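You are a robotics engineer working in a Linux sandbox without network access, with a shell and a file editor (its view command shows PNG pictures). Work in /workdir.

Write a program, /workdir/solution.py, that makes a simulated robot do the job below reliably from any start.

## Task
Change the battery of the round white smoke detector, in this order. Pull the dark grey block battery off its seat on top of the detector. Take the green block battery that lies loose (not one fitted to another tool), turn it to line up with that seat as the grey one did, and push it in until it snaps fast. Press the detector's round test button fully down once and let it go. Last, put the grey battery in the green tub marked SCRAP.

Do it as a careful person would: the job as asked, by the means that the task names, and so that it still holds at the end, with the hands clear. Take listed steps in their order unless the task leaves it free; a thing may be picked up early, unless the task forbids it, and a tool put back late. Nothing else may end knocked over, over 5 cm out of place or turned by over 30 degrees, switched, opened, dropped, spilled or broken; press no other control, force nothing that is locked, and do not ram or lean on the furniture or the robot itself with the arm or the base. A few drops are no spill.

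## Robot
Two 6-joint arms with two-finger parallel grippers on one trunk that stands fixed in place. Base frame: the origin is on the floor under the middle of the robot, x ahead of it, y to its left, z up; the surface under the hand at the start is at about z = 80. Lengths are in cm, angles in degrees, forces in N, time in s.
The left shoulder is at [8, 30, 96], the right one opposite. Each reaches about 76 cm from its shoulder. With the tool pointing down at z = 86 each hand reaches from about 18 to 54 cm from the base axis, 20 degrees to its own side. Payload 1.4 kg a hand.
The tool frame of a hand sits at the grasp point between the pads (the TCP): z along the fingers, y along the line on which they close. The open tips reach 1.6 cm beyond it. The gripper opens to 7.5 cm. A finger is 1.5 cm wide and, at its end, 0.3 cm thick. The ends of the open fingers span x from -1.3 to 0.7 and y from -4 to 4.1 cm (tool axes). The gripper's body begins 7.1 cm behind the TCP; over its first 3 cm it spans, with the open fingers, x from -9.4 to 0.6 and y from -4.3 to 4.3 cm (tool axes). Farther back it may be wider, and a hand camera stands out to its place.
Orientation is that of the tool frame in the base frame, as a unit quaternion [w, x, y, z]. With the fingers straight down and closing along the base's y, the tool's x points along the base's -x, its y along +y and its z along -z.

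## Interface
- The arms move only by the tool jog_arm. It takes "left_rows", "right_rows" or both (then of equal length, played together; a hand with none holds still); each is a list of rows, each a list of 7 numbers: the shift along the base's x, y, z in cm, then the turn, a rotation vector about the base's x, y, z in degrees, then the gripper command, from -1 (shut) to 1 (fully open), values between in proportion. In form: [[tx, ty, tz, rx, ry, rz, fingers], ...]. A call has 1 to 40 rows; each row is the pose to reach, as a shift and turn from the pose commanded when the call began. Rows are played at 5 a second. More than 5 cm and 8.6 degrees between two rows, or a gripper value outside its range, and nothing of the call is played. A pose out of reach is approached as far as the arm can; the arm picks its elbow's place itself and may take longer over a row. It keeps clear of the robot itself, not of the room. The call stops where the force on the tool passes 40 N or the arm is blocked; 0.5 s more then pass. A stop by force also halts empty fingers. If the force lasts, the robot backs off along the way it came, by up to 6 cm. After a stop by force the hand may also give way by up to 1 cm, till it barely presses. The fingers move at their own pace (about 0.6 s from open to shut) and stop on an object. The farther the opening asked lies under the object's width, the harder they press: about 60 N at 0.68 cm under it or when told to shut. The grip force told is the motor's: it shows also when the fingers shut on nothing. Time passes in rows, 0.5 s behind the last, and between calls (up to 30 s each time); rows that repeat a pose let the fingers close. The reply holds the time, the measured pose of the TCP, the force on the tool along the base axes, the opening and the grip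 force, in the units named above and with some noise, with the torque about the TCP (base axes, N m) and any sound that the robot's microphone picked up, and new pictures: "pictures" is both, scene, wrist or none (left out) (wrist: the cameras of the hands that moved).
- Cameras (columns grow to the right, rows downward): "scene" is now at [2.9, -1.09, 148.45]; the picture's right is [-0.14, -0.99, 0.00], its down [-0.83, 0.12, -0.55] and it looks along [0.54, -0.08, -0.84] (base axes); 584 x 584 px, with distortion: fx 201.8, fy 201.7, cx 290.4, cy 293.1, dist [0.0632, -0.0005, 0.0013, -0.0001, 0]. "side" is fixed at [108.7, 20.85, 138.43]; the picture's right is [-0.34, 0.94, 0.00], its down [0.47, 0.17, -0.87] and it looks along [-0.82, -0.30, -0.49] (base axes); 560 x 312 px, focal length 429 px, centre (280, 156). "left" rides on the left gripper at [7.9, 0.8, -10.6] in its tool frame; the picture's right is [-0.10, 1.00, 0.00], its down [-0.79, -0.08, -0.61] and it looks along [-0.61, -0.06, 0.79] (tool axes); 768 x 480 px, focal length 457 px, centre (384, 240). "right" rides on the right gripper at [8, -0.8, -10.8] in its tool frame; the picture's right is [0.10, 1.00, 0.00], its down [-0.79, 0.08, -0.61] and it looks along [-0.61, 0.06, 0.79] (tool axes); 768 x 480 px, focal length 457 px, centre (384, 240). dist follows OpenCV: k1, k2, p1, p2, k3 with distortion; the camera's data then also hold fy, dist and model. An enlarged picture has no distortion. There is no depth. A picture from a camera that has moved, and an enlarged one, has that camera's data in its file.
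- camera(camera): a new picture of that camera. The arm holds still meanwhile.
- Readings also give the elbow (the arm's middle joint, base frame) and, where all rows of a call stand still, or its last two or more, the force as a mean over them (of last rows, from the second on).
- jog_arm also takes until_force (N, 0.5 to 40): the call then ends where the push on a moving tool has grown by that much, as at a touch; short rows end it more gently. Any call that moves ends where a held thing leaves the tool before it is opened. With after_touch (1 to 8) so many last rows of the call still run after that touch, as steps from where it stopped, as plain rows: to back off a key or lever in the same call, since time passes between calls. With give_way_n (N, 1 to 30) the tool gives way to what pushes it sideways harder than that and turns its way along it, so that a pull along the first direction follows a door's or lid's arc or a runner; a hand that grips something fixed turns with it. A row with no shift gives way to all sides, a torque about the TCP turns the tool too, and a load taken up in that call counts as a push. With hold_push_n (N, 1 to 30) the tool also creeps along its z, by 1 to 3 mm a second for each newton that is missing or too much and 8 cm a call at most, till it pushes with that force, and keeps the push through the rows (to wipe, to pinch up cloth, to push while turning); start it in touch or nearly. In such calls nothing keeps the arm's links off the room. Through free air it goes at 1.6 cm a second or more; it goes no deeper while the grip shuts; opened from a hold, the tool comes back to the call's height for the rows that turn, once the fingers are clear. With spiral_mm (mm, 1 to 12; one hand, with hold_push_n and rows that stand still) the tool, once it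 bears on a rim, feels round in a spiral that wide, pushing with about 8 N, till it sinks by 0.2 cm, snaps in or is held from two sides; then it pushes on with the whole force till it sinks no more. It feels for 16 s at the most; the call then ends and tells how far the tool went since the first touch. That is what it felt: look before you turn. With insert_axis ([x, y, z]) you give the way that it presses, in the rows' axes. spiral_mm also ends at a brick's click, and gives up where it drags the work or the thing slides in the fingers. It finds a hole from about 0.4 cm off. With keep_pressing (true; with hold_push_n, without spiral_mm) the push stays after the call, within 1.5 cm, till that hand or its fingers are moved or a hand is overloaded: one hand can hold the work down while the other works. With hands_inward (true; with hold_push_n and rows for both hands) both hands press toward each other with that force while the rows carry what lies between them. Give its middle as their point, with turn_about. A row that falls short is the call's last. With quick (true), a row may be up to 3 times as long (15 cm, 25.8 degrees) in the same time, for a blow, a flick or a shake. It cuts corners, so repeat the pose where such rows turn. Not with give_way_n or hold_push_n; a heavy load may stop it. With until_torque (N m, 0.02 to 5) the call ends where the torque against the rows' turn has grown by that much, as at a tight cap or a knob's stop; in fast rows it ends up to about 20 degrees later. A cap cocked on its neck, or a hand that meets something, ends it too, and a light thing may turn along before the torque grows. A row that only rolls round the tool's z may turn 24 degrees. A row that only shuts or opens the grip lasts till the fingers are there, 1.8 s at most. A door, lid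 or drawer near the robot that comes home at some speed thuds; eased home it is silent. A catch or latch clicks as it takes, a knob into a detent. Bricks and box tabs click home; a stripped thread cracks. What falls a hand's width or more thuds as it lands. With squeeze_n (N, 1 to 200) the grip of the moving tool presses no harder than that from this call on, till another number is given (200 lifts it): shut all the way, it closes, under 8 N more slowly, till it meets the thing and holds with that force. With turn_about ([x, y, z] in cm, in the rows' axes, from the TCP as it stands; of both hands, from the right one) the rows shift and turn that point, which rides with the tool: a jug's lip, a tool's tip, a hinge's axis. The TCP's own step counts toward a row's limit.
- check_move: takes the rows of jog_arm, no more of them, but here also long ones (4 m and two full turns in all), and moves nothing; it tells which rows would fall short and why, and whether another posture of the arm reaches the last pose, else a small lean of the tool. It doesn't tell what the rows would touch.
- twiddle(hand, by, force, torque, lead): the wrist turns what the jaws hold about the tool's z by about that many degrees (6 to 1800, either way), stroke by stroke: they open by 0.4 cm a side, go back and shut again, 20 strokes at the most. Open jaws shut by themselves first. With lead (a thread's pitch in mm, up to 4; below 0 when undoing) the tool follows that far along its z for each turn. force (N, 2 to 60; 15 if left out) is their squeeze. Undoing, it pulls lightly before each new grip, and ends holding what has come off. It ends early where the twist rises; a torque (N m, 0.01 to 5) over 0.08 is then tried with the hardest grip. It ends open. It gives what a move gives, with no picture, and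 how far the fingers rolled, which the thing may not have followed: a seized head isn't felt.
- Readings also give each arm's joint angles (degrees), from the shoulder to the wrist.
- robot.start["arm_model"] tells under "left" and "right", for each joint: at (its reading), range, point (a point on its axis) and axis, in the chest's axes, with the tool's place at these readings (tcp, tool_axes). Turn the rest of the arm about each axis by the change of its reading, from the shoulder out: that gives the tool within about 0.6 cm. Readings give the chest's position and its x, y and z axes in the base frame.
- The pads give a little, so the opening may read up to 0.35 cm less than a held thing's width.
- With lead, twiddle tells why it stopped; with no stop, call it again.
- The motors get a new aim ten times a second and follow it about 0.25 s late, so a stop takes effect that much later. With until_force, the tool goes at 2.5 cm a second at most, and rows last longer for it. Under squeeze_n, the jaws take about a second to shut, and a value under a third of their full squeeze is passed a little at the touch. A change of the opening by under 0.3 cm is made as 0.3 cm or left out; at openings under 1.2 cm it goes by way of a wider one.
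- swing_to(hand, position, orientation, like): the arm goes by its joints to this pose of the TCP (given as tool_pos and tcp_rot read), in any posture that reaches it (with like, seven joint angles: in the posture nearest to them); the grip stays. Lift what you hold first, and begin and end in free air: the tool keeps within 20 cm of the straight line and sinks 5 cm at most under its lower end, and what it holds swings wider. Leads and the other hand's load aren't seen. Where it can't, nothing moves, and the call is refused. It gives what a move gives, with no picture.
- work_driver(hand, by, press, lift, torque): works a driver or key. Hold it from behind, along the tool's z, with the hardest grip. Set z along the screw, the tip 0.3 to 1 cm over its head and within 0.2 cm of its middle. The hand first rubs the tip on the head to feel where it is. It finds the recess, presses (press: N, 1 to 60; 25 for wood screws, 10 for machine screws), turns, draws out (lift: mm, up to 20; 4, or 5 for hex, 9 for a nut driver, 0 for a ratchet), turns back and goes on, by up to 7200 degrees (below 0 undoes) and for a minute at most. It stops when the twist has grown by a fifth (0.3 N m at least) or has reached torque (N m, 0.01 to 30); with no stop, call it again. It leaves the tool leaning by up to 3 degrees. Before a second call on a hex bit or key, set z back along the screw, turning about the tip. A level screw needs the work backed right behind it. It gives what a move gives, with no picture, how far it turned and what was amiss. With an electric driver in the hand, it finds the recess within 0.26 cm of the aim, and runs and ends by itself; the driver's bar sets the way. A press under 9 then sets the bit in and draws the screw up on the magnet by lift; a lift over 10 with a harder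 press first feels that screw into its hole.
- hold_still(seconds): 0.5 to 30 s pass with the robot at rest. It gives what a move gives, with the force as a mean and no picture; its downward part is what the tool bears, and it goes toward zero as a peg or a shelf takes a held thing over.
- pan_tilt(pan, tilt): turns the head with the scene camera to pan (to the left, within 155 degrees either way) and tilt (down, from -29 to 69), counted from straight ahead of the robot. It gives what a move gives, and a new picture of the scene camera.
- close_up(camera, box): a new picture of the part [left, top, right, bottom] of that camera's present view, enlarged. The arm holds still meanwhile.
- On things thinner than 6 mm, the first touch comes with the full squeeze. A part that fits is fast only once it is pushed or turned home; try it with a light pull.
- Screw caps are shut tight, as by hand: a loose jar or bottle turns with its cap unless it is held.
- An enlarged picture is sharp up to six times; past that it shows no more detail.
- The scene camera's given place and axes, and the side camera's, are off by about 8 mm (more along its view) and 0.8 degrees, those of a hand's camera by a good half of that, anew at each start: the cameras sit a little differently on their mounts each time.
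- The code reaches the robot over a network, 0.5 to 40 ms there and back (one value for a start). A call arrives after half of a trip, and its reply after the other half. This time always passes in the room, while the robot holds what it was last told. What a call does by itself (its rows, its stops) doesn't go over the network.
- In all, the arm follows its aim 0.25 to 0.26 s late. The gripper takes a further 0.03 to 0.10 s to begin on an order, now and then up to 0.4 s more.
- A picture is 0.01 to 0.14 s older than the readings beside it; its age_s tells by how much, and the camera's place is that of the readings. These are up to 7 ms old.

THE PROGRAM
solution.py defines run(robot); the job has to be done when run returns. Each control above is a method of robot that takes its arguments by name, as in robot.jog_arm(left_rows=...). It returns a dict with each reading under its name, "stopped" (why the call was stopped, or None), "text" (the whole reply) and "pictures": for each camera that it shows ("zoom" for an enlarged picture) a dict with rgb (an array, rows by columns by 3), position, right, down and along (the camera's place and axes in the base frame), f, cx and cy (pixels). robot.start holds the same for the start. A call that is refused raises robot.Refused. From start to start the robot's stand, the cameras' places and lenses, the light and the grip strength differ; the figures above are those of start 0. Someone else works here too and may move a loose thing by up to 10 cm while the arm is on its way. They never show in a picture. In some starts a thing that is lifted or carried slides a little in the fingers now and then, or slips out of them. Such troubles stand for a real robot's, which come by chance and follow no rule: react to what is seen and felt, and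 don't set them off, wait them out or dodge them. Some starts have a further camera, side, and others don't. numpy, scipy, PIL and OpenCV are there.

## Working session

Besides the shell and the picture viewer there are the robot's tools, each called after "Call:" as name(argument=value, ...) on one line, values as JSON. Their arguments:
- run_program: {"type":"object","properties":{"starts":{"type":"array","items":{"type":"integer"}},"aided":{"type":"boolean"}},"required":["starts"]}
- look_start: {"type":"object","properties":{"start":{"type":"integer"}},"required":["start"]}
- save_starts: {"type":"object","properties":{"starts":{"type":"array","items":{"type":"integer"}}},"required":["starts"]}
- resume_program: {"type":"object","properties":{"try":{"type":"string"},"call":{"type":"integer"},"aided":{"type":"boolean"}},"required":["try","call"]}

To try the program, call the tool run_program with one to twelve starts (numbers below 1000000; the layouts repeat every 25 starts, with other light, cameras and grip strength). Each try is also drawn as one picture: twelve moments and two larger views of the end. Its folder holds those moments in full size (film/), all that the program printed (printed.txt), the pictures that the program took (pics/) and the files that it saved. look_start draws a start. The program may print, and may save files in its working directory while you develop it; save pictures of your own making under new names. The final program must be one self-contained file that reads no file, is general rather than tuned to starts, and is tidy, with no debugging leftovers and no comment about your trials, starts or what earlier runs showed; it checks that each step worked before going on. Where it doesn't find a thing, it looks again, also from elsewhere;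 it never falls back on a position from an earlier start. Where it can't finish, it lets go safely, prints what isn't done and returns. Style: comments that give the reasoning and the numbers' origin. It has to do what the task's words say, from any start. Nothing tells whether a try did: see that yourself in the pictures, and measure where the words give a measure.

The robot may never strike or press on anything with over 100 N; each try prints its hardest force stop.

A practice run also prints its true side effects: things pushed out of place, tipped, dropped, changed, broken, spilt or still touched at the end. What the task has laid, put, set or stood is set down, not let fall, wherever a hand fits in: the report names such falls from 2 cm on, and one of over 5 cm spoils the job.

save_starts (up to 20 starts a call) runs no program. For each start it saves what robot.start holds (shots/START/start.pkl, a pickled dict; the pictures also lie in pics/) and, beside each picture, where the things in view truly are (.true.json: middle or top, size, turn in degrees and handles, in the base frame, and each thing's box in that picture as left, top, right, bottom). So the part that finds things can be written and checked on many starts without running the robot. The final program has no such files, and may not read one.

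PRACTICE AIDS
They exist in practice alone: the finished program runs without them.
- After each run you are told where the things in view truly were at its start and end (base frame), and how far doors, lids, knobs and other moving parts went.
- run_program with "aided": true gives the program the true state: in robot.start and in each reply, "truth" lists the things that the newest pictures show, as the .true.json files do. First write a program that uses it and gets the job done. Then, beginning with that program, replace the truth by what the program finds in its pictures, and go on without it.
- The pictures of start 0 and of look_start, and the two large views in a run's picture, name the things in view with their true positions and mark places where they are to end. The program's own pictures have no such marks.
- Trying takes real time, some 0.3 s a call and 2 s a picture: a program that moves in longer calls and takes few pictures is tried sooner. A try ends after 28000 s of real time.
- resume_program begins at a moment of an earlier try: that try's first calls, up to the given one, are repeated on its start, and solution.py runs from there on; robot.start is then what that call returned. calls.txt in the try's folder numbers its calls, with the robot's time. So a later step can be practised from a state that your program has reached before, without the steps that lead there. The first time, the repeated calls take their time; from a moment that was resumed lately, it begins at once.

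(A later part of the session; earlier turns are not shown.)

```bash
cd /workdir; ls; ls dev; wc -l dev/p*.py; cat solution.py; cat dev/build.sh; cat dev/wrap.py
```

```text
dev
pics
runs
shots
solution.py
start0
view
__pycache__
ana1.py
ana2.py
ana3.py
build.sh
cal1.py
cal2.py
cal3.py
dbg.py
ed.py
exp_tol.py
fits.pkl
hold_search.py
kin.py
lib.py
mont.py
mot.py
p1_vision.py
p2_arm.py
p3_job.py
plot.py
sol.py
t1.py
t2.py
vis.py
wrap.py
  397 dev/p1_vision.py
  233 dev/p2_arm.py
  557 dev/p3_job.py
   12 dev/plot.py
 1199 total
import sys; sys.path.insert(0,'/workdir/dev')
from wrap import run, S
S.SETBACKS=3
cd /workdir/dev; cat p1_vision.py p2_arm.py p3_job.py > sol.py; python3 -m py_compile sol.py
"""dev wrapper: logs to log.txt, saves overlays"""
import sys, time, traceback, pickle, os; sys.path.insert(0,'/workdir/dev')
import numpy as np, cv2, sol as S, dbg
np.set_printoptions(precision=2,suppress=True,linewidth=220)
TM={}; LOG=None; N=[0]; J=[None]; T={}; CALLS=[0]
def log(*a): print(*a,file=LOG,flush=True)
def hook(cls,name,after=None,before=None):
    f=getattr(cls,name)
    def g(*a,**k):
        if before: before(*a,**k)
        r=f(*a,**k)
        if after: after(r,*a,**k)
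        return r
    setattr(cls,name,g)
def clock(): return f"[{CALLS[0]} t{J[0].link.readings['clock'] if J[0] and hasattr(J[0],'link') else 0:.0f}]"
def on_call(r,self,control,**k):
    CALLS[0]+=1; TM[control]=TM.get(control,0)+time.time()-TM['t']; TM['n'+control]=TM.get('n'+control,0)+1
    for t in r.get('truth',[]) or []: T[t['name']]=t
    for l in r.get('text','').split('\n'):
        if l.startswith('heard'): log(clock(),l)
    if r.get('stopped'): log(clock(),'STOPPED',r['stopped'])
def tr(n):
    t=T.get(n); return f"{t['centre']} y{t['yaw']} t{t['tilt']}" if t else ''
NAMES={'the smoke detector':'smoke detector','the grey battery':'grey block battery','the green battery':'green block battery','the scrap tub':'green offcut tub'}
def save(view,thing,pose):
    N[0]+=1; cv2.imwrite(f'o{N[0]:03d}.jpg',dbg.overlay(S,view,[(thing,pose)])); return f'o{N[0]:03d}'
def ps(p): return f"{p.p} {S.angles(p.R).round(1)}"
def on_locate(r,view,thing,guess,spread,radius): log(clock(),'  locate',thing.name[4:],f'{r.share:.2f}/{r.shown:.2f}',ps(r.pose),'d',(r.pose-guess).round(1),'| true',tr(NAMES[thing.name]),save(view,thing,r.pose))
def on_above(r,self,view,thing,point): log(clock(),'  above',thing.name[4:],f'{r.share:.2f}',ps(r.pose),'| true',tr(NAMES[thing.name]),save(view,thing,r.pose))
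def on_arm(tag):
    def f(r,arm,*a,**k):
        tgt=a[0] if a and isinstance(a[0],S.Pose) else None
        e='' if tgt is None else ((arm.reading()-tgt) if tag=='push' else (arm.pose()-tgt))
        log(clock(),'  ',tag,arm.name[0],[x for x in a if np.isscalar(x)],arm.pose().p,'err',e,'F',arm.link.readings[arm.name+'_contact_force'],'w',arm.width())
    return f
def install():
    hook(S.Link,'call',on_call,lambda *a,**k: TM.__setitem__('t',time.time())); hook(S,'locate',on_locate); hook(S.Job,'fit_from_above',on_above)
    for n in ('settle','touch_down','push','fingers'): hook(S.Arm,n,on_arm(n))
    hook(S.Arm,'take_in',lambda r,a,p: a.width()>7.4 and log(clock(),'  mount',a.name,f'{a.mount.share:.2f}',ps(a.mount.pose)))
    hook(S.Arm,'align',lambda r,a,*x: log(clock(),'    align',a.name,a.offset,S.angles(a.twist).round(1)))
    hook(S.Job,'miss',lambda r,*a: log(clock(),'  MISS',r))
    hook(S.Job,'__init__',before=lambda j,r: J.__setitem__(0,j))
    for n in dir(S.Job):
        if n in ('survey','pin_detector','pull_old','move_old_aside','fit_new','press_button','scrap_old','pick','carry','release','let_go','roll_over'):
            hook(S.Job,n,before=lambda j,*a,n=n,**k: log(clock(),n,[getattr(x,'name',None) or (ps(x) if isinstance(x,S.Pose) else x) for x in a]))
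    S.print=lambda *a: (print(*a),log(clock(),'>>',*a))
def run(robot):
    global LOG
    LOG=open('log.txt','w'); install(); t=time.time()
    try: S.run(robot)
    finally: log(clock(),'END real',round(time.time()-t),{k:round(v) for k,v in TM.items() if k!='t'})
```

```bash
cd /workdir/dev; cat p1_vision.py
```

```text
"""Change the battery of a smoke detector, test it, and scrap the old battery.

The detector stands loose, so the right hand pins it while the left pulls the grey battery off.
The left hand parks that battery on the bench, fits the green one and presses the button; the
right hand, the only one that reaches the tub, then sets the grey battery down in it.

The arms' readings are some millimetres and degrees off, while the seat forgives about 2 mm and
3 degrees. So the head camera only tells where to look, and every grasp and fit is steered by
outlines that are matched in the hand's own camera. Lengths are in cm, angles in degrees.
"""
import re
from collections import namedtuple

import cv2
import numpy as np
from scipy.spatial.transform import Rotation

# ------------------------------------------------------------------------------------ geometry

AHEAD, LEFT, UP = np.eye(3)


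def unit(v):
    return v / np.linalg.norm(v, axis=-1, keepdims=True)


def turn(vector):
    return Rotation.from_rotvec(np.radians(vector)).as_matrix()


def angles(matrix):
    return np.degrees(Rotation.from_matrix(matrix).as_rotvec())


def heading(matrix):
    return np.degrees(np.arctan2(matrix[1, 0], matrix[0, 0]))


def apart(a, b):
    """Distance between two points as seen from above."""
    return np.linalg.norm((a - b)[..., :2], axis=-1)


class Pose:
    """A place p and a set of axes R (its columns)."""

    def __init__(self, p=(0, 0, 0), R=np.eye(3)):
        self.p, self.R = np.array(p, float), R

    def __matmul__(self, other):
        return Pose(self.points(other.p), self.R @ other.R)

    def __add__(self, step):
        """Shifted and turned in place by six numbers, as in a row of jog_arm."""
        return Pose(self.p + step[:3], turn(step[3:]) @ self.R)

    def __sub__(self, other):
        return np.r_[self.p - other.p, angles(self.R @ other.R.T)]

    def inverse(self):
        return Pose(-self.p @ self.R, self.R.T)

    def points(self, local):
        return np.asarray(local) @ self.R.T + self.p

    def local(self, points):
        return (points - self.p) @ self.R

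    def shifted(self, shift):
        return Pose(self.p + shift, self.R)

    def raised(self, height):
        return self.shifted(height * UP)


def level(p, yaw=0.0):
    return Pose(p, turn(yaw * UP))


# -------------------------------------------------------------------------------------- shapes
# Sizes are those of the parts themselves, measured in calibrated close-ups. An outline is a
# function of the eye's place in the part's axes. It gives edge points as rows of (point,
# direction of the edge, outward direction), and for each whether its inside is surely darker.

BENCH = 80.0                              # height of the work surface, from the robot's data
BATTERY = np.array([2.3, 1.3, 0.85])      # half sizes; its origin is its middle
TUB = np.array([7.0, 10.0, 3.5])          # half sizes at the rim; its origin is its middle
TUB_FLOOR = 0.3                           # thickness of the tub's floor
RADIUS, TOP = 5.5, 3.0                    # the detector; its origin is the middle of its foot
SEAT = Pose((0.0, 2.0, 3.95))             # a battery that has snapped fast, in those axes
BUTTON = np.array([0.0, -2.2, 3.9])       # middle of the button's top
BUTTON_TRAVEL = 0.4
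LAMP = np.array([2.785, -1.193, TOP])
TIP = 1.57                                # the finger tips lie this far beyond the TCP
# A finger's outline for its own camera, down the back and up the pad (y counts from the pad).
FINGER = np.array([[0.79, 1.32, -3.03], [0.67, 0.70, -1.22], [0.61, 0.25, TIP],
                   [0.53, 0.0, TIP], [-0.62, 0.0, TIP], [-2.84, 0.0, -1.39]])
FINGER_AT_RIM = np.array([[0.9, 1.7, -4.3], [-4.4, 0.0, -3.5]])   # 6 cm over the leaning tips
FINGER_ROOT = np.array([[1.0, 2.4, -5.7], [1.1, 0.0, -7.1], [-7.0, 0.0, -7.1]])


def corners(half):
    return half * (2 * np.array(list(np.ndindex(2, 2, 2))) - 1)


def line(start, end, outward, step):
    count = max(2, int(np.linalg.norm(end - start) / step))
    points = start + np.outer((np.arange(count) + 0.5) / count, end - start)
    return np.stack(np.broadcast_arrays(points, unit(end - start), outward), 1)


def ring(middle, radius, count):
    angle = (np.arange(count) + 0.5) * 2 * np.pi / count
    outward = np.c_[np.cos(angle), np.sin(angle), np.zeros(count)]
    return np.stack([middle + radius * outward, np.cross(UP, outward), outward], 1)


def box_edges(eye, half, rounding, step, margin=0.1, axes=(0, 1, 2)):
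    """A box's outline: the edges that have one face turned to the eye and the other away."""
    core, edges = half - rounding, []
    for a in axes:
        b, c, along = (a + 1) % 3, (a + 2) % 3, np.eye(3)[a]
        for sign_b, sign_c in ((-1, -1), (-1, 1), (1, -1), (1, 1)):
            if (sign_b * eye[b] > half[b]) != (sign_c * eye[c] > half[c]):
                middle = np.zeros(3)
                middle[[b, c]] = sign_b * core[b], sign_c * core[c]
                outward = unit(np.cross(along, middle - eye))
                outward *= np.sign(outward @ middle)
                middle += rounding * outward
                span = (core[a] - margin) * along
                edges.append(line(middle - span, middle + span, outward, step))
    return np.concatenate(edges)


def joined(dark, either=()):
    edges = np.concatenate([*dark, *either])
    return edges, np.arange(len(edges)) < sum(map(len, dark))


def grey_outline(eye):
    return joined([box_edges(eye, BATTERY, 0.25, 0.15)])


def green_outline(eye):
    """A face seen at under 12 degrees mirrors the bench and loses its green: leave it out."""
    edges = box_edges(eye, BATTERY, 0.25, 0.15)
    faces = np.abs(eye) > BATTERY
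    grazed = faces & (np.abs(eye) - BATTERY < 0.21 * np.linalg.norm(eye))
    on_face = edges[:, 0] * np.sign(eye) > BATTERY - 0.3
    on_good_face = np.any(on_face & faces & ~grazed, 1)
    return joined([edges[on_good_face | ~np.any(on_face & grazed, 1)]])


def tub_outline(eye):
    """The rim all round, and the foot where it faces the eye; the round corners are left out."""
    dark, either = [], []
    for outward in (AHEAD, LEFT, -AHEAD, -LEFT):
        rim, span = TUB * (outward + UP), (TUB - 1) * np.cross(UP, outward)
        foot = TUB * (outward - UP) - 0.4 * outward            # the rim stands out over the foot
        faces_eye = (eye - rim) @ outward > 0
        (either if faces_eye else dark).append(line(rim - span, rim + span, outward, 0.6))
        if faces_eye:
            dark.append(line(foot - span, foot + span, outward, 0.6))
    return joined(dark, either)


def detector_outline(eye):
    """The 24 dark vent slots show in any light; lamp and button tell which way it is turned."""
    def facing(edges, slope=0.0):
        return np.sum(unit(eye - edges[:, 0]) * unit(edges[:, 2] + slope * UP), 1)

    slots = []
    for k in range(24):
        slot = level((0, 0, 0), 15 * k) @ Pose((5.545, 0, 0.985))
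        seen_from = slot.local(eye)
        if unit(seen_from)[0] > 0.15:
            edges = box_edges(seen_from, np.array([0.04, 0.15, 0.595]), 0.0, 0.25, axes=(1, 2))
            edges = edges @ slot.R.T
            edges[:, 0] += slot.p
            slots.append(edges)
    rim = ring(TOP * UP, 4.785, 96)
    shoulder = ring(1.93 * UP, 5.478, 96)
    shoulder = shoulder[(facing(shoulder) < 0) & (facing(shoulder, 0.65) > 0.1)]
    foot = ring(0 * UP, 5.485, 72)
    foot = foot[facing(foot) > 0.15]
    # Of the lamp and the button, the foot shows on the near side and the top on the far side.
    lamp = ring(LAMP, 0.426, 20)
    lamp[facing(lamp) < 0, 0, 2] += 0.09
    button = ring(np.r_[BUTTON[:2], TOP], 1.19, 32)
    far = facing(button) < 0
    grazed = unit(np.cross(button[:, 1], button[:, 0] + 0.8 * UP - eye))
    grazed *= np.sign(np.sum(grazed * (button[:, 2] + UP), 1))[:, None]
    button[far, 0] += ((BUTTON[2] - TOP - 0.2) * UP + 0.2 * (grazed - button[:, 2]))[far]
    return joined([*slots, lamp], [rim, shoulder, foot, button])


def finger_points(points, side, opening):
    return (points + LEFT * opening / 2) * [1, side, 1]


def open_fingers_outline(_eye):
    edges = []
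    for side in (-1, 1):
        points = finger_points(FINGER, side, 7.5)
        outward = np.array([LEFT * side, LEFT * side, AHEAD + UP, -LEFT * side, -LEFT * side])
        edges += [line(*row, 0.12) for row in zip(points, points[1:], outward)]
    return joined(edges)


# channel: what sets it off from its surroundings; detail: pixels a cm at which it is sought.
Thing = namedtuple("Thing", "name outline channel detail")
DETECTOR = Thing("the smoke detector", detector_outline, "light", 16)
OLD = Thing("the grey battery", grey_outline, "light", 16)
NEW = Thing("the green battery", green_outline, "green", 16)
SCRAP = Thing("the scrap tub", tub_outline, "green", 6)
FINGERS = Thing("the fingers", open_fingers_outline, "light", 30)

# -------------------------------------------------------------------------------------- vision


class View:
    """A picture with its camera."""

    def __init__(self, rgb, camera, focal, centre):
        self.rgb, self.camera, self.focal, self.centre = rgb, camera, focal, centre
        self.size = np.array(rgb.shape[1::-1])
        r, g, b = cv2.split(cv2.GaussianBlur(rgb.astype(np.float32), (0, 0), 0.7))
        # Logarithm and ratio make the edges' strength independent of the light. In both
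        # channels the thing sought is the darker side.
        self.channels = {"light": np.log(0.3 * r + 0.55 * g + 0.15 * b + 40),
                         "green": -3 * (g - 0.65 * r - 0.35 * b) / (r + g + b + 60)}
        self.free = np.ones(rgb.shape[:2], np.uint8)

    @classmethod
    def of(cls, picture, correction=Pose()):
        axes = np.c_[picture["right"], picture["down"], picture["along"]]
        camera = Pose(picture["position"], Rotation.from_matrix(axes).as_matrix())
        centre = np.array([picture["cx"], picture["cy"]]) - 0.5
        return cls(np.asarray(picture["rgb"]), correction @ camera, picture["f"], centre)

    def detail(self, point):
        return self.focal / self.camera.local(point)[2]

    def reduced(self, point, detail):
        """The same view with no more than so many pixels a cm at that point."""
        scale = detail / self.detail(point)
        if not 0 < scale < 0.9:
            return self
        rgb, free = (cv2.resize(image, None, fx=scale, fy=scale, interpolation=cv2.INTER_AREA)
                     for image in (self.rgb, self.free))
        view = View(rgb, self.camera, self.focal * scale, (self.centre + 0.5) * scale - 0.5)
        view.free = free
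        return view

    def project(self, points):
        seen = self.camera.local(points)
        return self.centre + self.focal * seen[..., :2] / np.maximum(seen[..., 2:], 0.5)

    def ray(self, pixel):
        return unit(self.camera.R @ np.r_[(pixel - self.centre) / self.focal, 1])

    def at_height(self, point, height):
        """The point on the same line of sight that lies at that height."""
        sight = point - self.camera.p
        return self.camera.p + sight * (height - self.camera.p[2]) / sight[2]

    def box_around(self, points):
        """A box of the picture's own shape, and within it, that shows these points."""
        pixels = np.clip(self.project(points), 0, self.size)
        low, high = pixels.min(0), pixels.max(0)
        span = self.size * np.clip(np.max((high - low) / self.size), 1 / 6, 1)
        low = np.clip((low + high - span) / 2, 0, self.size - span)
        return [int(v) for v in np.r_[low, low + span]]

    def hide(self, points):
        """Leave out what lies behind this convex body, with 4 pixels to spare."""
        hull = cv2.convexHull(np.round(self.project(points)).astype(np.int32))
        cv2.fillConvexPoly(self.free, hull, 0)
        cv2.polylines(self.free, [hull], True, 0, 8)

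    def shows(self, pixels):
        inside = np.all((pixels > 3) & (pixels < self.size - 4), 1)
        column, row = np.where(inside[:, None], np.round(pixels), 0).astype(int).T
        return inside & (self.free[row, column] > 0)

    def sample(self, channel, pixels):
        pixels = pixels.astype(np.float32)
        return cv2.remap(self.channels[channel], pixels[..., 0], pixels[..., 1],
                         cv2.INTER_LINEAR, borderMode=cv2.BORDER_REPLICATE)

    def outline(self, thing, pose):
        """A thing's edge points: in space, in the picture, outward there, and if dark inside."""
        edges, dark = thing.outline(pose.local(self.camera.p))
        points, along, outward = np.swapaxes(edges @ pose.R.T, 0, 1)
        points = points + pose.p
        pixels = self.project(points)
        normals = unit(self.project(points + 0.01 * along) - pixels)[:, ::-1] * [-1, 1]
        flipped = np.sum(normals * (self.project(points + 0.01 * outward) - pixels), 1) < 0
        normals[flipped] *= -1
        return points, pixels, normals, dark


def search(view, thing, guesses, radius):
    """Slide each guess's outline over the picture by up to radius; the poses, best match first.

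    Only the edges' directions count, not their contrast. Each has 2 pixels of play, so it is
    enough to try every second pixel.
    """
    view = view.reduced(guesses[0].p, thing.detail)
    smooth = cv2.GaussianBlur(view.channels[thing.channel], (0, 0), 1.0)
    slope = np.dstack([cv2.Sobel(smooth, cv2.CV_32F, *order) / 8 for order in ((1, 0), (0, 1))])
    slope /= np.linalg.norm(slope, axis=2, keepdims=True) + 0.02
    reach = int(radius * view.detail(guesses[0].p) / 2) + 1
    maps = {}
    for sector, dark in np.ndindex(16, 2):
        match = slope @ np.float32([np.cos(sector * np.pi / 8), np.sin(sector * np.pi / 8)])
        match = (np.maximum(match, 0) if dark else np.abs(match)) ** 3 * view.free
        match = cv2.dilate(match, np.ones((5, 5), np.uint8))[::2, ::2]
        maps[sector, dark] = np.pad(match - match.mean(), 2 * reach)
    found, width = [], 2 * reach + 1
    for guess in guesses:
        _, pixels, normals, dark = view.outline(thing, guess)
        sectors = np.round(np.arctan2(normals[:, 1], normals[:, 0]) * 8 / np.pi).astype(int) % 16
        total = np.zeros((width, width), np.float32)
        for (u, v), *key in zip(np.round(pixels / 2).astype(int) + reach, sectors, dark):
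            window = maps[tuple(key)][v:v + width, u:u + width]
            if min(u, v) >= 0 and window.shape == total.shape:
                total += window
        shift = 2 * (np.array(np.unravel_index(total.argmax(), total.shape))[::-1] - reach)
        # A shift in the picture is a swing about the camera.
        sight = guess.p - view.camera.p
        swing = turn(np.degrees(np.cross(unit(sight), view.ray(view.project(guess.p) + shift))))
        found.append((total.max() / len(pixels),
                      Pose(view.camera.p + swing @ sight, swing @ guess.R)))
    return [pose for _, pose in sorted(found, key=lambda item: -item[0])]


def nearest_edges(view, channel, pixels, normals, dark, reach):
    """For each outline point, how far out (in pixels) the picture's edge lies, and its slope."""
    steps = np.arange(-reach - 2, reach + 3)
    across = pixels[:, None] + steps[:, None] * normals[:, None]
    along = normals[:, None, ::-1] * [-1, 1]
    profile = np.mean([view.sample(channel, across + k * along) for k in (-2, 0, 2)], 0)
    slope = (profile[:, 2:] - profile[:, :-2]) / 2
    slope = np.where(dark[:, None], slope, np.abs(slope))
    before, here, after, steps = slope[:, :-2], slope[:, 1:-1], slope[:, 2:], steps[2:-2]
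    peaks = np.where((here >= before) & (here > after) & (here > 0), here, 0)
    best = np.argmax(peaks * np.exp(-(steps / reach) ** 2), 1)
    before, here, after, peak = (a[np.arange(len(best)), best] for a in (before, here, after, peaks))
    between = 0.5 * (before - after) / np.minimum(before - 2 * here + after, -1e-9)
    return steps[best] + np.clip(between, -1, 1), peak


# shown: the part of the outline that is in view; share: how much of that part was found.
Fit = namedtuple("Fit", "pose shown share")
FAINT = 0.012     # a slope that grain and wood texture reach by themselves


def refine(view, thing, start, spread, expected=None):
    """Pull a pose onto the picture's edges by robust least squares.

    spread (3 x cm, 3 x degrees) is how far the pose may be from the expected one (or else from
    the start); it holds what the picture leaves open.
    """
    pose, expected, prior = start, expected or start, np.diag(1 / np.square(spread))
    for reach in (12, 8, 6, 4, 3, 3):
        outline = view.outline(thing, pose)
        shown = view.shows(outline[1])
        if shown.mean() < 0.25:
            return Fit(start, 0.0, 0.0)
        points, pixels, normals, dark = (part[shown] for part in outline)
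        offset, slope = nearest_edges(view, thing.channel, pixels, normals, dark, reach)
        moves = np.concatenate([np.tile(np.eye(3)[:, None], (1, len(points), 1)),
                                np.radians(np.cross(np.eye(3)[:, None], points - pose.p))])
        effect = np.sum((view.project(points + 1e-3 * moves) - pixels) * normals, 2).T / 1e-3
        step = np.zeros(6)
        for scatter in np.linspace(reach / 2, max(reach / 5, 0.8), 4):
            outlying = ((offset - effect @ step) / scatter) ** 2
            weight = slope ** 2 / (slope ** 2 + FAINT ** 2) / (2 * scatter * (1 + outlying)) ** 2
            step = np.linalg.solve(effect.T @ (weight[:, None] * effect) + prior,
                                   effect.T @ (weight * offset) + prior @ (expected - pose))
        pose = pose + step
    found = (np.abs(offset - effect @ step) < 1.5) & (slope > FAINT)
    return Fit(pose, shown.mean(), found.mean())


def best(fits):
    return max(fits, key=lambda fit: fit.shown * fit.share)


def locate(view, thing, guess, spread, radius):
    """Find a thing within radius of a guess, in all six degrees of freedom."""
    draws = np.random.default_rng(0).normal(size=(60, 6)) * spread
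    starts = search(view, thing, [guess] + [guess + draw for draw in draws], radius)[:4]
    coarse = view.reduced(guess.p, 1.5 * thing.detail)
    fit = best(refine(coarse, thing, start, spread, guess) for start in starts)
    return fit._replace(pose=refine(view.reduced(guess.p, 8 * thing.detail), thing, fit.pose, spread, guess).pose)
```

```bash
cd /workdir/dev; cat p2_arm.py
```

```text
# ---------------------------------------------------------------------------------------- arms

STIFFNESS = np.array([80, 80, 80, 10, 10, 10.0])         # N m a radian, from pushing on the bench
STICKING = np.array([0.25, 0.85, 0.6, 0.4, 0.4, 0.3])    # degrees of lag before a joint gives way
DOWN = np.diag([-1.0, 1.0, -1.0])                        # fingers down, closing along y
OPEN = 7.5


class Setback(Exception):
    """A step went wrong; the scene has to be looked at anew before it is tried again."""


class Link:
    """The robot, with its newest readings and what it has heard."""

    def __init__(self, robot):
        self.robot, self.readings, self.sounds = robot, robot.start, []

    def call(self, control, **arguments):
        try:
            reply = getattr(self.robot, control)(**arguments)
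        except self.robot.Refused as refusal:
            raise Setback(f"{control} was refused: {refusal}") from None
        if "left_tool_pos" in reply:
            self.readings = reply
        self.sounds += re.findall(r"heard: (.*)", reply.get("text", ""))
        return reply

    def heard(self, sound):
        return any(sound in entry for entry in self.sounds)


class Chain:
    """An arm's joints, after robot.start["arm_model"]."""

    def __init__(self, model, chest):
        used = np.any(model["axis"], axis=1)
        self.axes, self.points, self.home, self.range = (
            np.array(model[key], float)[used] for key in ("axis", "point", "at", "range"))
        self.range[2, 0] += 8                  # a nearly straight elbow makes small moves jerky
        self.chest = chest
        self.tool = Pose(model["tcp"], turn(angles(np.transpose(model["tool_axes"]))))

    def forward(self, joints):
        """The tool's pose, and how it changes with each degree of each joint."""
        frame, axes, points = self.chest, [], []
        turns = turn(unit(self.axes) * (joints - self.home)[:, None])
        for axis, point, matrix in zip(self.axes, self.points, turns):
            axes.append(frame.R @ axis)
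            points.append(frame.points(point))
            frame = frame @ Pose(point - matrix @ point, matrix)
        tool = frame @ self.tool
        return tool, np.c_[np.radians(np.cross(axes, tool.p - points)), axes].T

    def solve(self, pose):
        """Joint angles for a pose, whatever their limits; None if the arm is too short."""
        joints = self.home.copy()
        for _ in range(30):
            tool, effect = self.forward(joints)
            miss = pose - tool
            if np.abs(miss).max() < 1e-3:
                return joints
            step = np.linalg.lstsq(effect, miss, rcond=None)[0]
            joints += step * min(1, 20 / np.abs(step).max())
        return None

    def wind_up(self, joints, push):
        """How far beyond these angles to aim for a downward push at the finger tips.

        The joints are springs of unequal strength, so aiming straight down would skid.
        """
        tool, effect = self.forward(joints)
        force = -push * UP
        load = np.r_[np.degrees(force) / 100, np.cross(TIP / 100 * tool.R[:, 2], force)]
        return np.degrees(effect.T @ load / STIFFNESS)


class Arm:
    """One arm. Its poses are in the head camera's frame, which the readings are corrected to."""

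    def __init__(self, link, name):
        self.link, self.name = link, name
        start = link.readings
        chest = Pose(start["chest position"], np.transpose(start["chest axes"]))
        self.chain = Chain(start["arm_model"][name], chest)
        self.aim = self.reading()              # the pose last commanded: rows count from it
        self.opening = OPEN
        self.held, self.grasp = None, None     # a thing in the fingers, and its pose in the tool
        self.offset, self.twist = np.zeros(3), np.eye(3)       # from the readings to the truth
        self.aligned = False
        self.mount = Fit(Pose(), 0.0, 0.0)     # where the hand's camera sees its own tool
        self.whole = None                      # that camera's whole view, in the tool's axes
        self.take_in(start["pictures"][name])

    def reading(self):
        w, x, y, z = self.link.readings[self.name + "_tcp_rot"]
        return Pose(self.link.readings[self.name + "_tool_pos"],
                    Rotation.from_quat([x, y, z, w]).as_matrix())

    def pose(self):
        reading = self.reading()
        return Pose(reading.p + self.offset, self.twist @ reading.R)

    def as_read(self, pose):
        return Pose(pose.p - self.offset, self.twist.T @ pose.R)

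    def width(self):
        return self.link.readings[self.name + "_width"]

    def margin(self, pose, push=0.0, lift=0.0):
        """Degrees that the joints have to spare here, also when pushing down or lifted."""
        joints, lifted = (self.chain.solve(self.as_read(pose.raised(up))) for up in (0, lift))
        if joints is None or lifted is None:
            return -np.inf
        used = np.array([joints, joints + self.chain.wind_up(joints, push), lifted])
        return min((used - self.chain.range[:, 0]).min(), (self.chain.range[:, 1] - used).min())

    # Moving

    def command(self, aim, pace=2.5, rest=1):
        """Jog straight to an aim at so many cm a row, and repeat the last row to come to rest."""
        step = aim - self.aim
        count = int(max(np.linalg.norm(step[:3]) / pace, np.linalg.norm(step[3:]) / 6)) + 1
        count = min(count, 40 - rest)
        shares = np.minimum(np.arange(1, count + rest + 1) / count, 1)
        rows = [[*map(float, step * share), 2 * self.opening / OPEN - 1] for share in shares]
        stopped = self.link.call("jog_arm", **{self.name + "_rows": rows})["stopped"]
        self.aim = self.reading() if stopped else aim
        if self.held and self.width() < 1.2:                   # a battery is 1.7 at its thinnest
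            thing, self.held = self.held, None
            raise Setback(f"{thing.name} slipped out of the {self.name} hand")
        if stopped:
            raise Setback(f"the {self.name} arm stopped: {stopped}")

    def fingers(self, opening):
        self.opening = opening
        self.command(self.aim, rest=3)

    def go(self, pose, pace=2.5):
        """Move to a pose, aiming past it by the lag that friction and sag will leave.

        The present lag is kept, except that a joint which has to turn back is first relieved
        of it. Only 0.4 of its sticking is added, as more makes it overshoot.
        """
        target, now = self.as_read(pose), self.reading()
        joints = self.chain.solve(target)
        if joints is None:
            raise Setback(f"the {self.name} arm does not reach that far")
        effect = self.chain.forward(joints)[1]
        way, lag = np.linalg.solve(effect, np.c_[target - now, self.aim - now]).T
        lag = np.clip(lag, -2.2 * STICKING, 2.2 * STICKING)
        due = np.clip(way / (0.25 * STICKING), -1, 1)
        lag += due * np.maximum(0.4 * STICKING - np.sign(way) * lag, 0)
        self.command(target + effect @ lag, pace)

    def via(self, pose, pace=2.5):
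        """Go by a waypoint, drawn in toward the shoulder as far as the arm's reach demands."""
        inward = unit((self.chain.chest.points(self.chain.points[0]) - pose.p) * [1, 1, 0])
        nearer = (pose.shifted(step * inward) for step in range(12))
        self.go(next((near for near in nearer if self.margin(near) > 0), pose), pace)

    def settle(self, pose, within=0.1, pace=1.0):
        """Correct until the tool is this near sideways, and twice that in height."""
        for _ in range(6):
            self.go(pose, pace)
            miss = pose - self.pose()
            if (np.linalg.norm(miss[:2]) < within and abs(miss[2]) < 2 * within
                    and np.linalg.norm(miss[3:]) < 8 * within):
                return
        if np.linalg.norm(miss[:3]) > 0.8:
            raise Setback(f"the {self.name} hand does not get to its place")

    def touch_down(self, pose, doubt=0.0):
        """Lower the tool till it rests on something near this pose, with 2 to 3 N.

        The force reading is mostly friction at that level; but the arm gives about 3 mm a
        newton, so a touch shows plainly as a tool that no longer follows its aim.
        """
        self.settle(pose.raised(doubt + 0.7), 0.15)
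        self.go(pose.raised(doubt), 0.5)
        heights = [self.reading().p[2]]
        while len(heights) < 3 or heights[-3] - heights[-1] > 0.2:
            if self.pose().p[2] < pose.p[2] - 1.5:
                raise Setback(f"the {self.name} hand finds nothing to rest on")
            self.command(self.aim.raised(-0.35), rest=0)
            heights.append(self.reading().p[2])

    def push(self, anchor, force, pace=1.0):
        """Push down (or pull up, below 0) with so many newtons, from a reading at rest."""
        joints = self.chain.solve(anchor)
        if joints is None:
            raise Setback(f"the {self.name} arm is stretched too far")
        wound = joints + self.chain.wind_up(joints, force)
        self.command(anchor + (self.chain.forward(wound)[0] - self.chain.forward(joints)[0]), pace)

    # Seeing

    def look(self, around=None):
        """A view from the hand's camera: the whole one, or a close-up of these points."""
        if around is None:
            picture = self.link.call("camera", camera=self.name)["pictures"][self.name]
            self.take_in(picture)
        else:
            box = self.whole.box_around(self.mount.pose.points(self.pose().local(around)))
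            picture = self.link.call("close_up", camera=self.name, box=box)["pictures"]["zoom"]
        return View.of(picture, self.pose() @ (self.reading() @ self.mount.pose).inverse())

    def take_in(self, picture):
        """The camera sits up to 1 cm off its given place; the open fingers show how."""
        self.whole = View.of(picture, self.reading().inverse())
        if self.width() > OPEN - 0.05 and self.mount.share < 0.95:
            sight = unit(self.whole.camera.p)
            guesses = [Pose(depth * sight) for depth in np.arange(-1.6, 1.7, 0.4)]
            fits = [refine(self.whole, FINGERS, start, (1, 1, 1, 0.4, 0.4, 0.4))
                    for start in search(self.whole, FINGERS, guesses, 1.6)[:2]]
            self.mount = best([self.mount, *fits])

    def hide_hand(self, view):
        tool = self.pose()
        for side in (-1, 1):
            for part in (FINGER[1:], np.r_[FINGER[[0, 1, 5]], FINGER_ROOT]):
                view.hide(tool.points(finger_points(part, side, self.width())))
        if self.held:
            view.hide((tool @ self.grasp).points(corners(BATTERY)))

    def align(self, seen, known):
        """Correct the readings so that the detector, as seen, stands level where it is known."""
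        in_tool = self.pose().inverse() @ seen
        self.twist = known.R @ seen.R.T @ self.twist
        self.offset = self.offset + known.p - (self.pose() @ in_tool).p
        self.aligned = True
```

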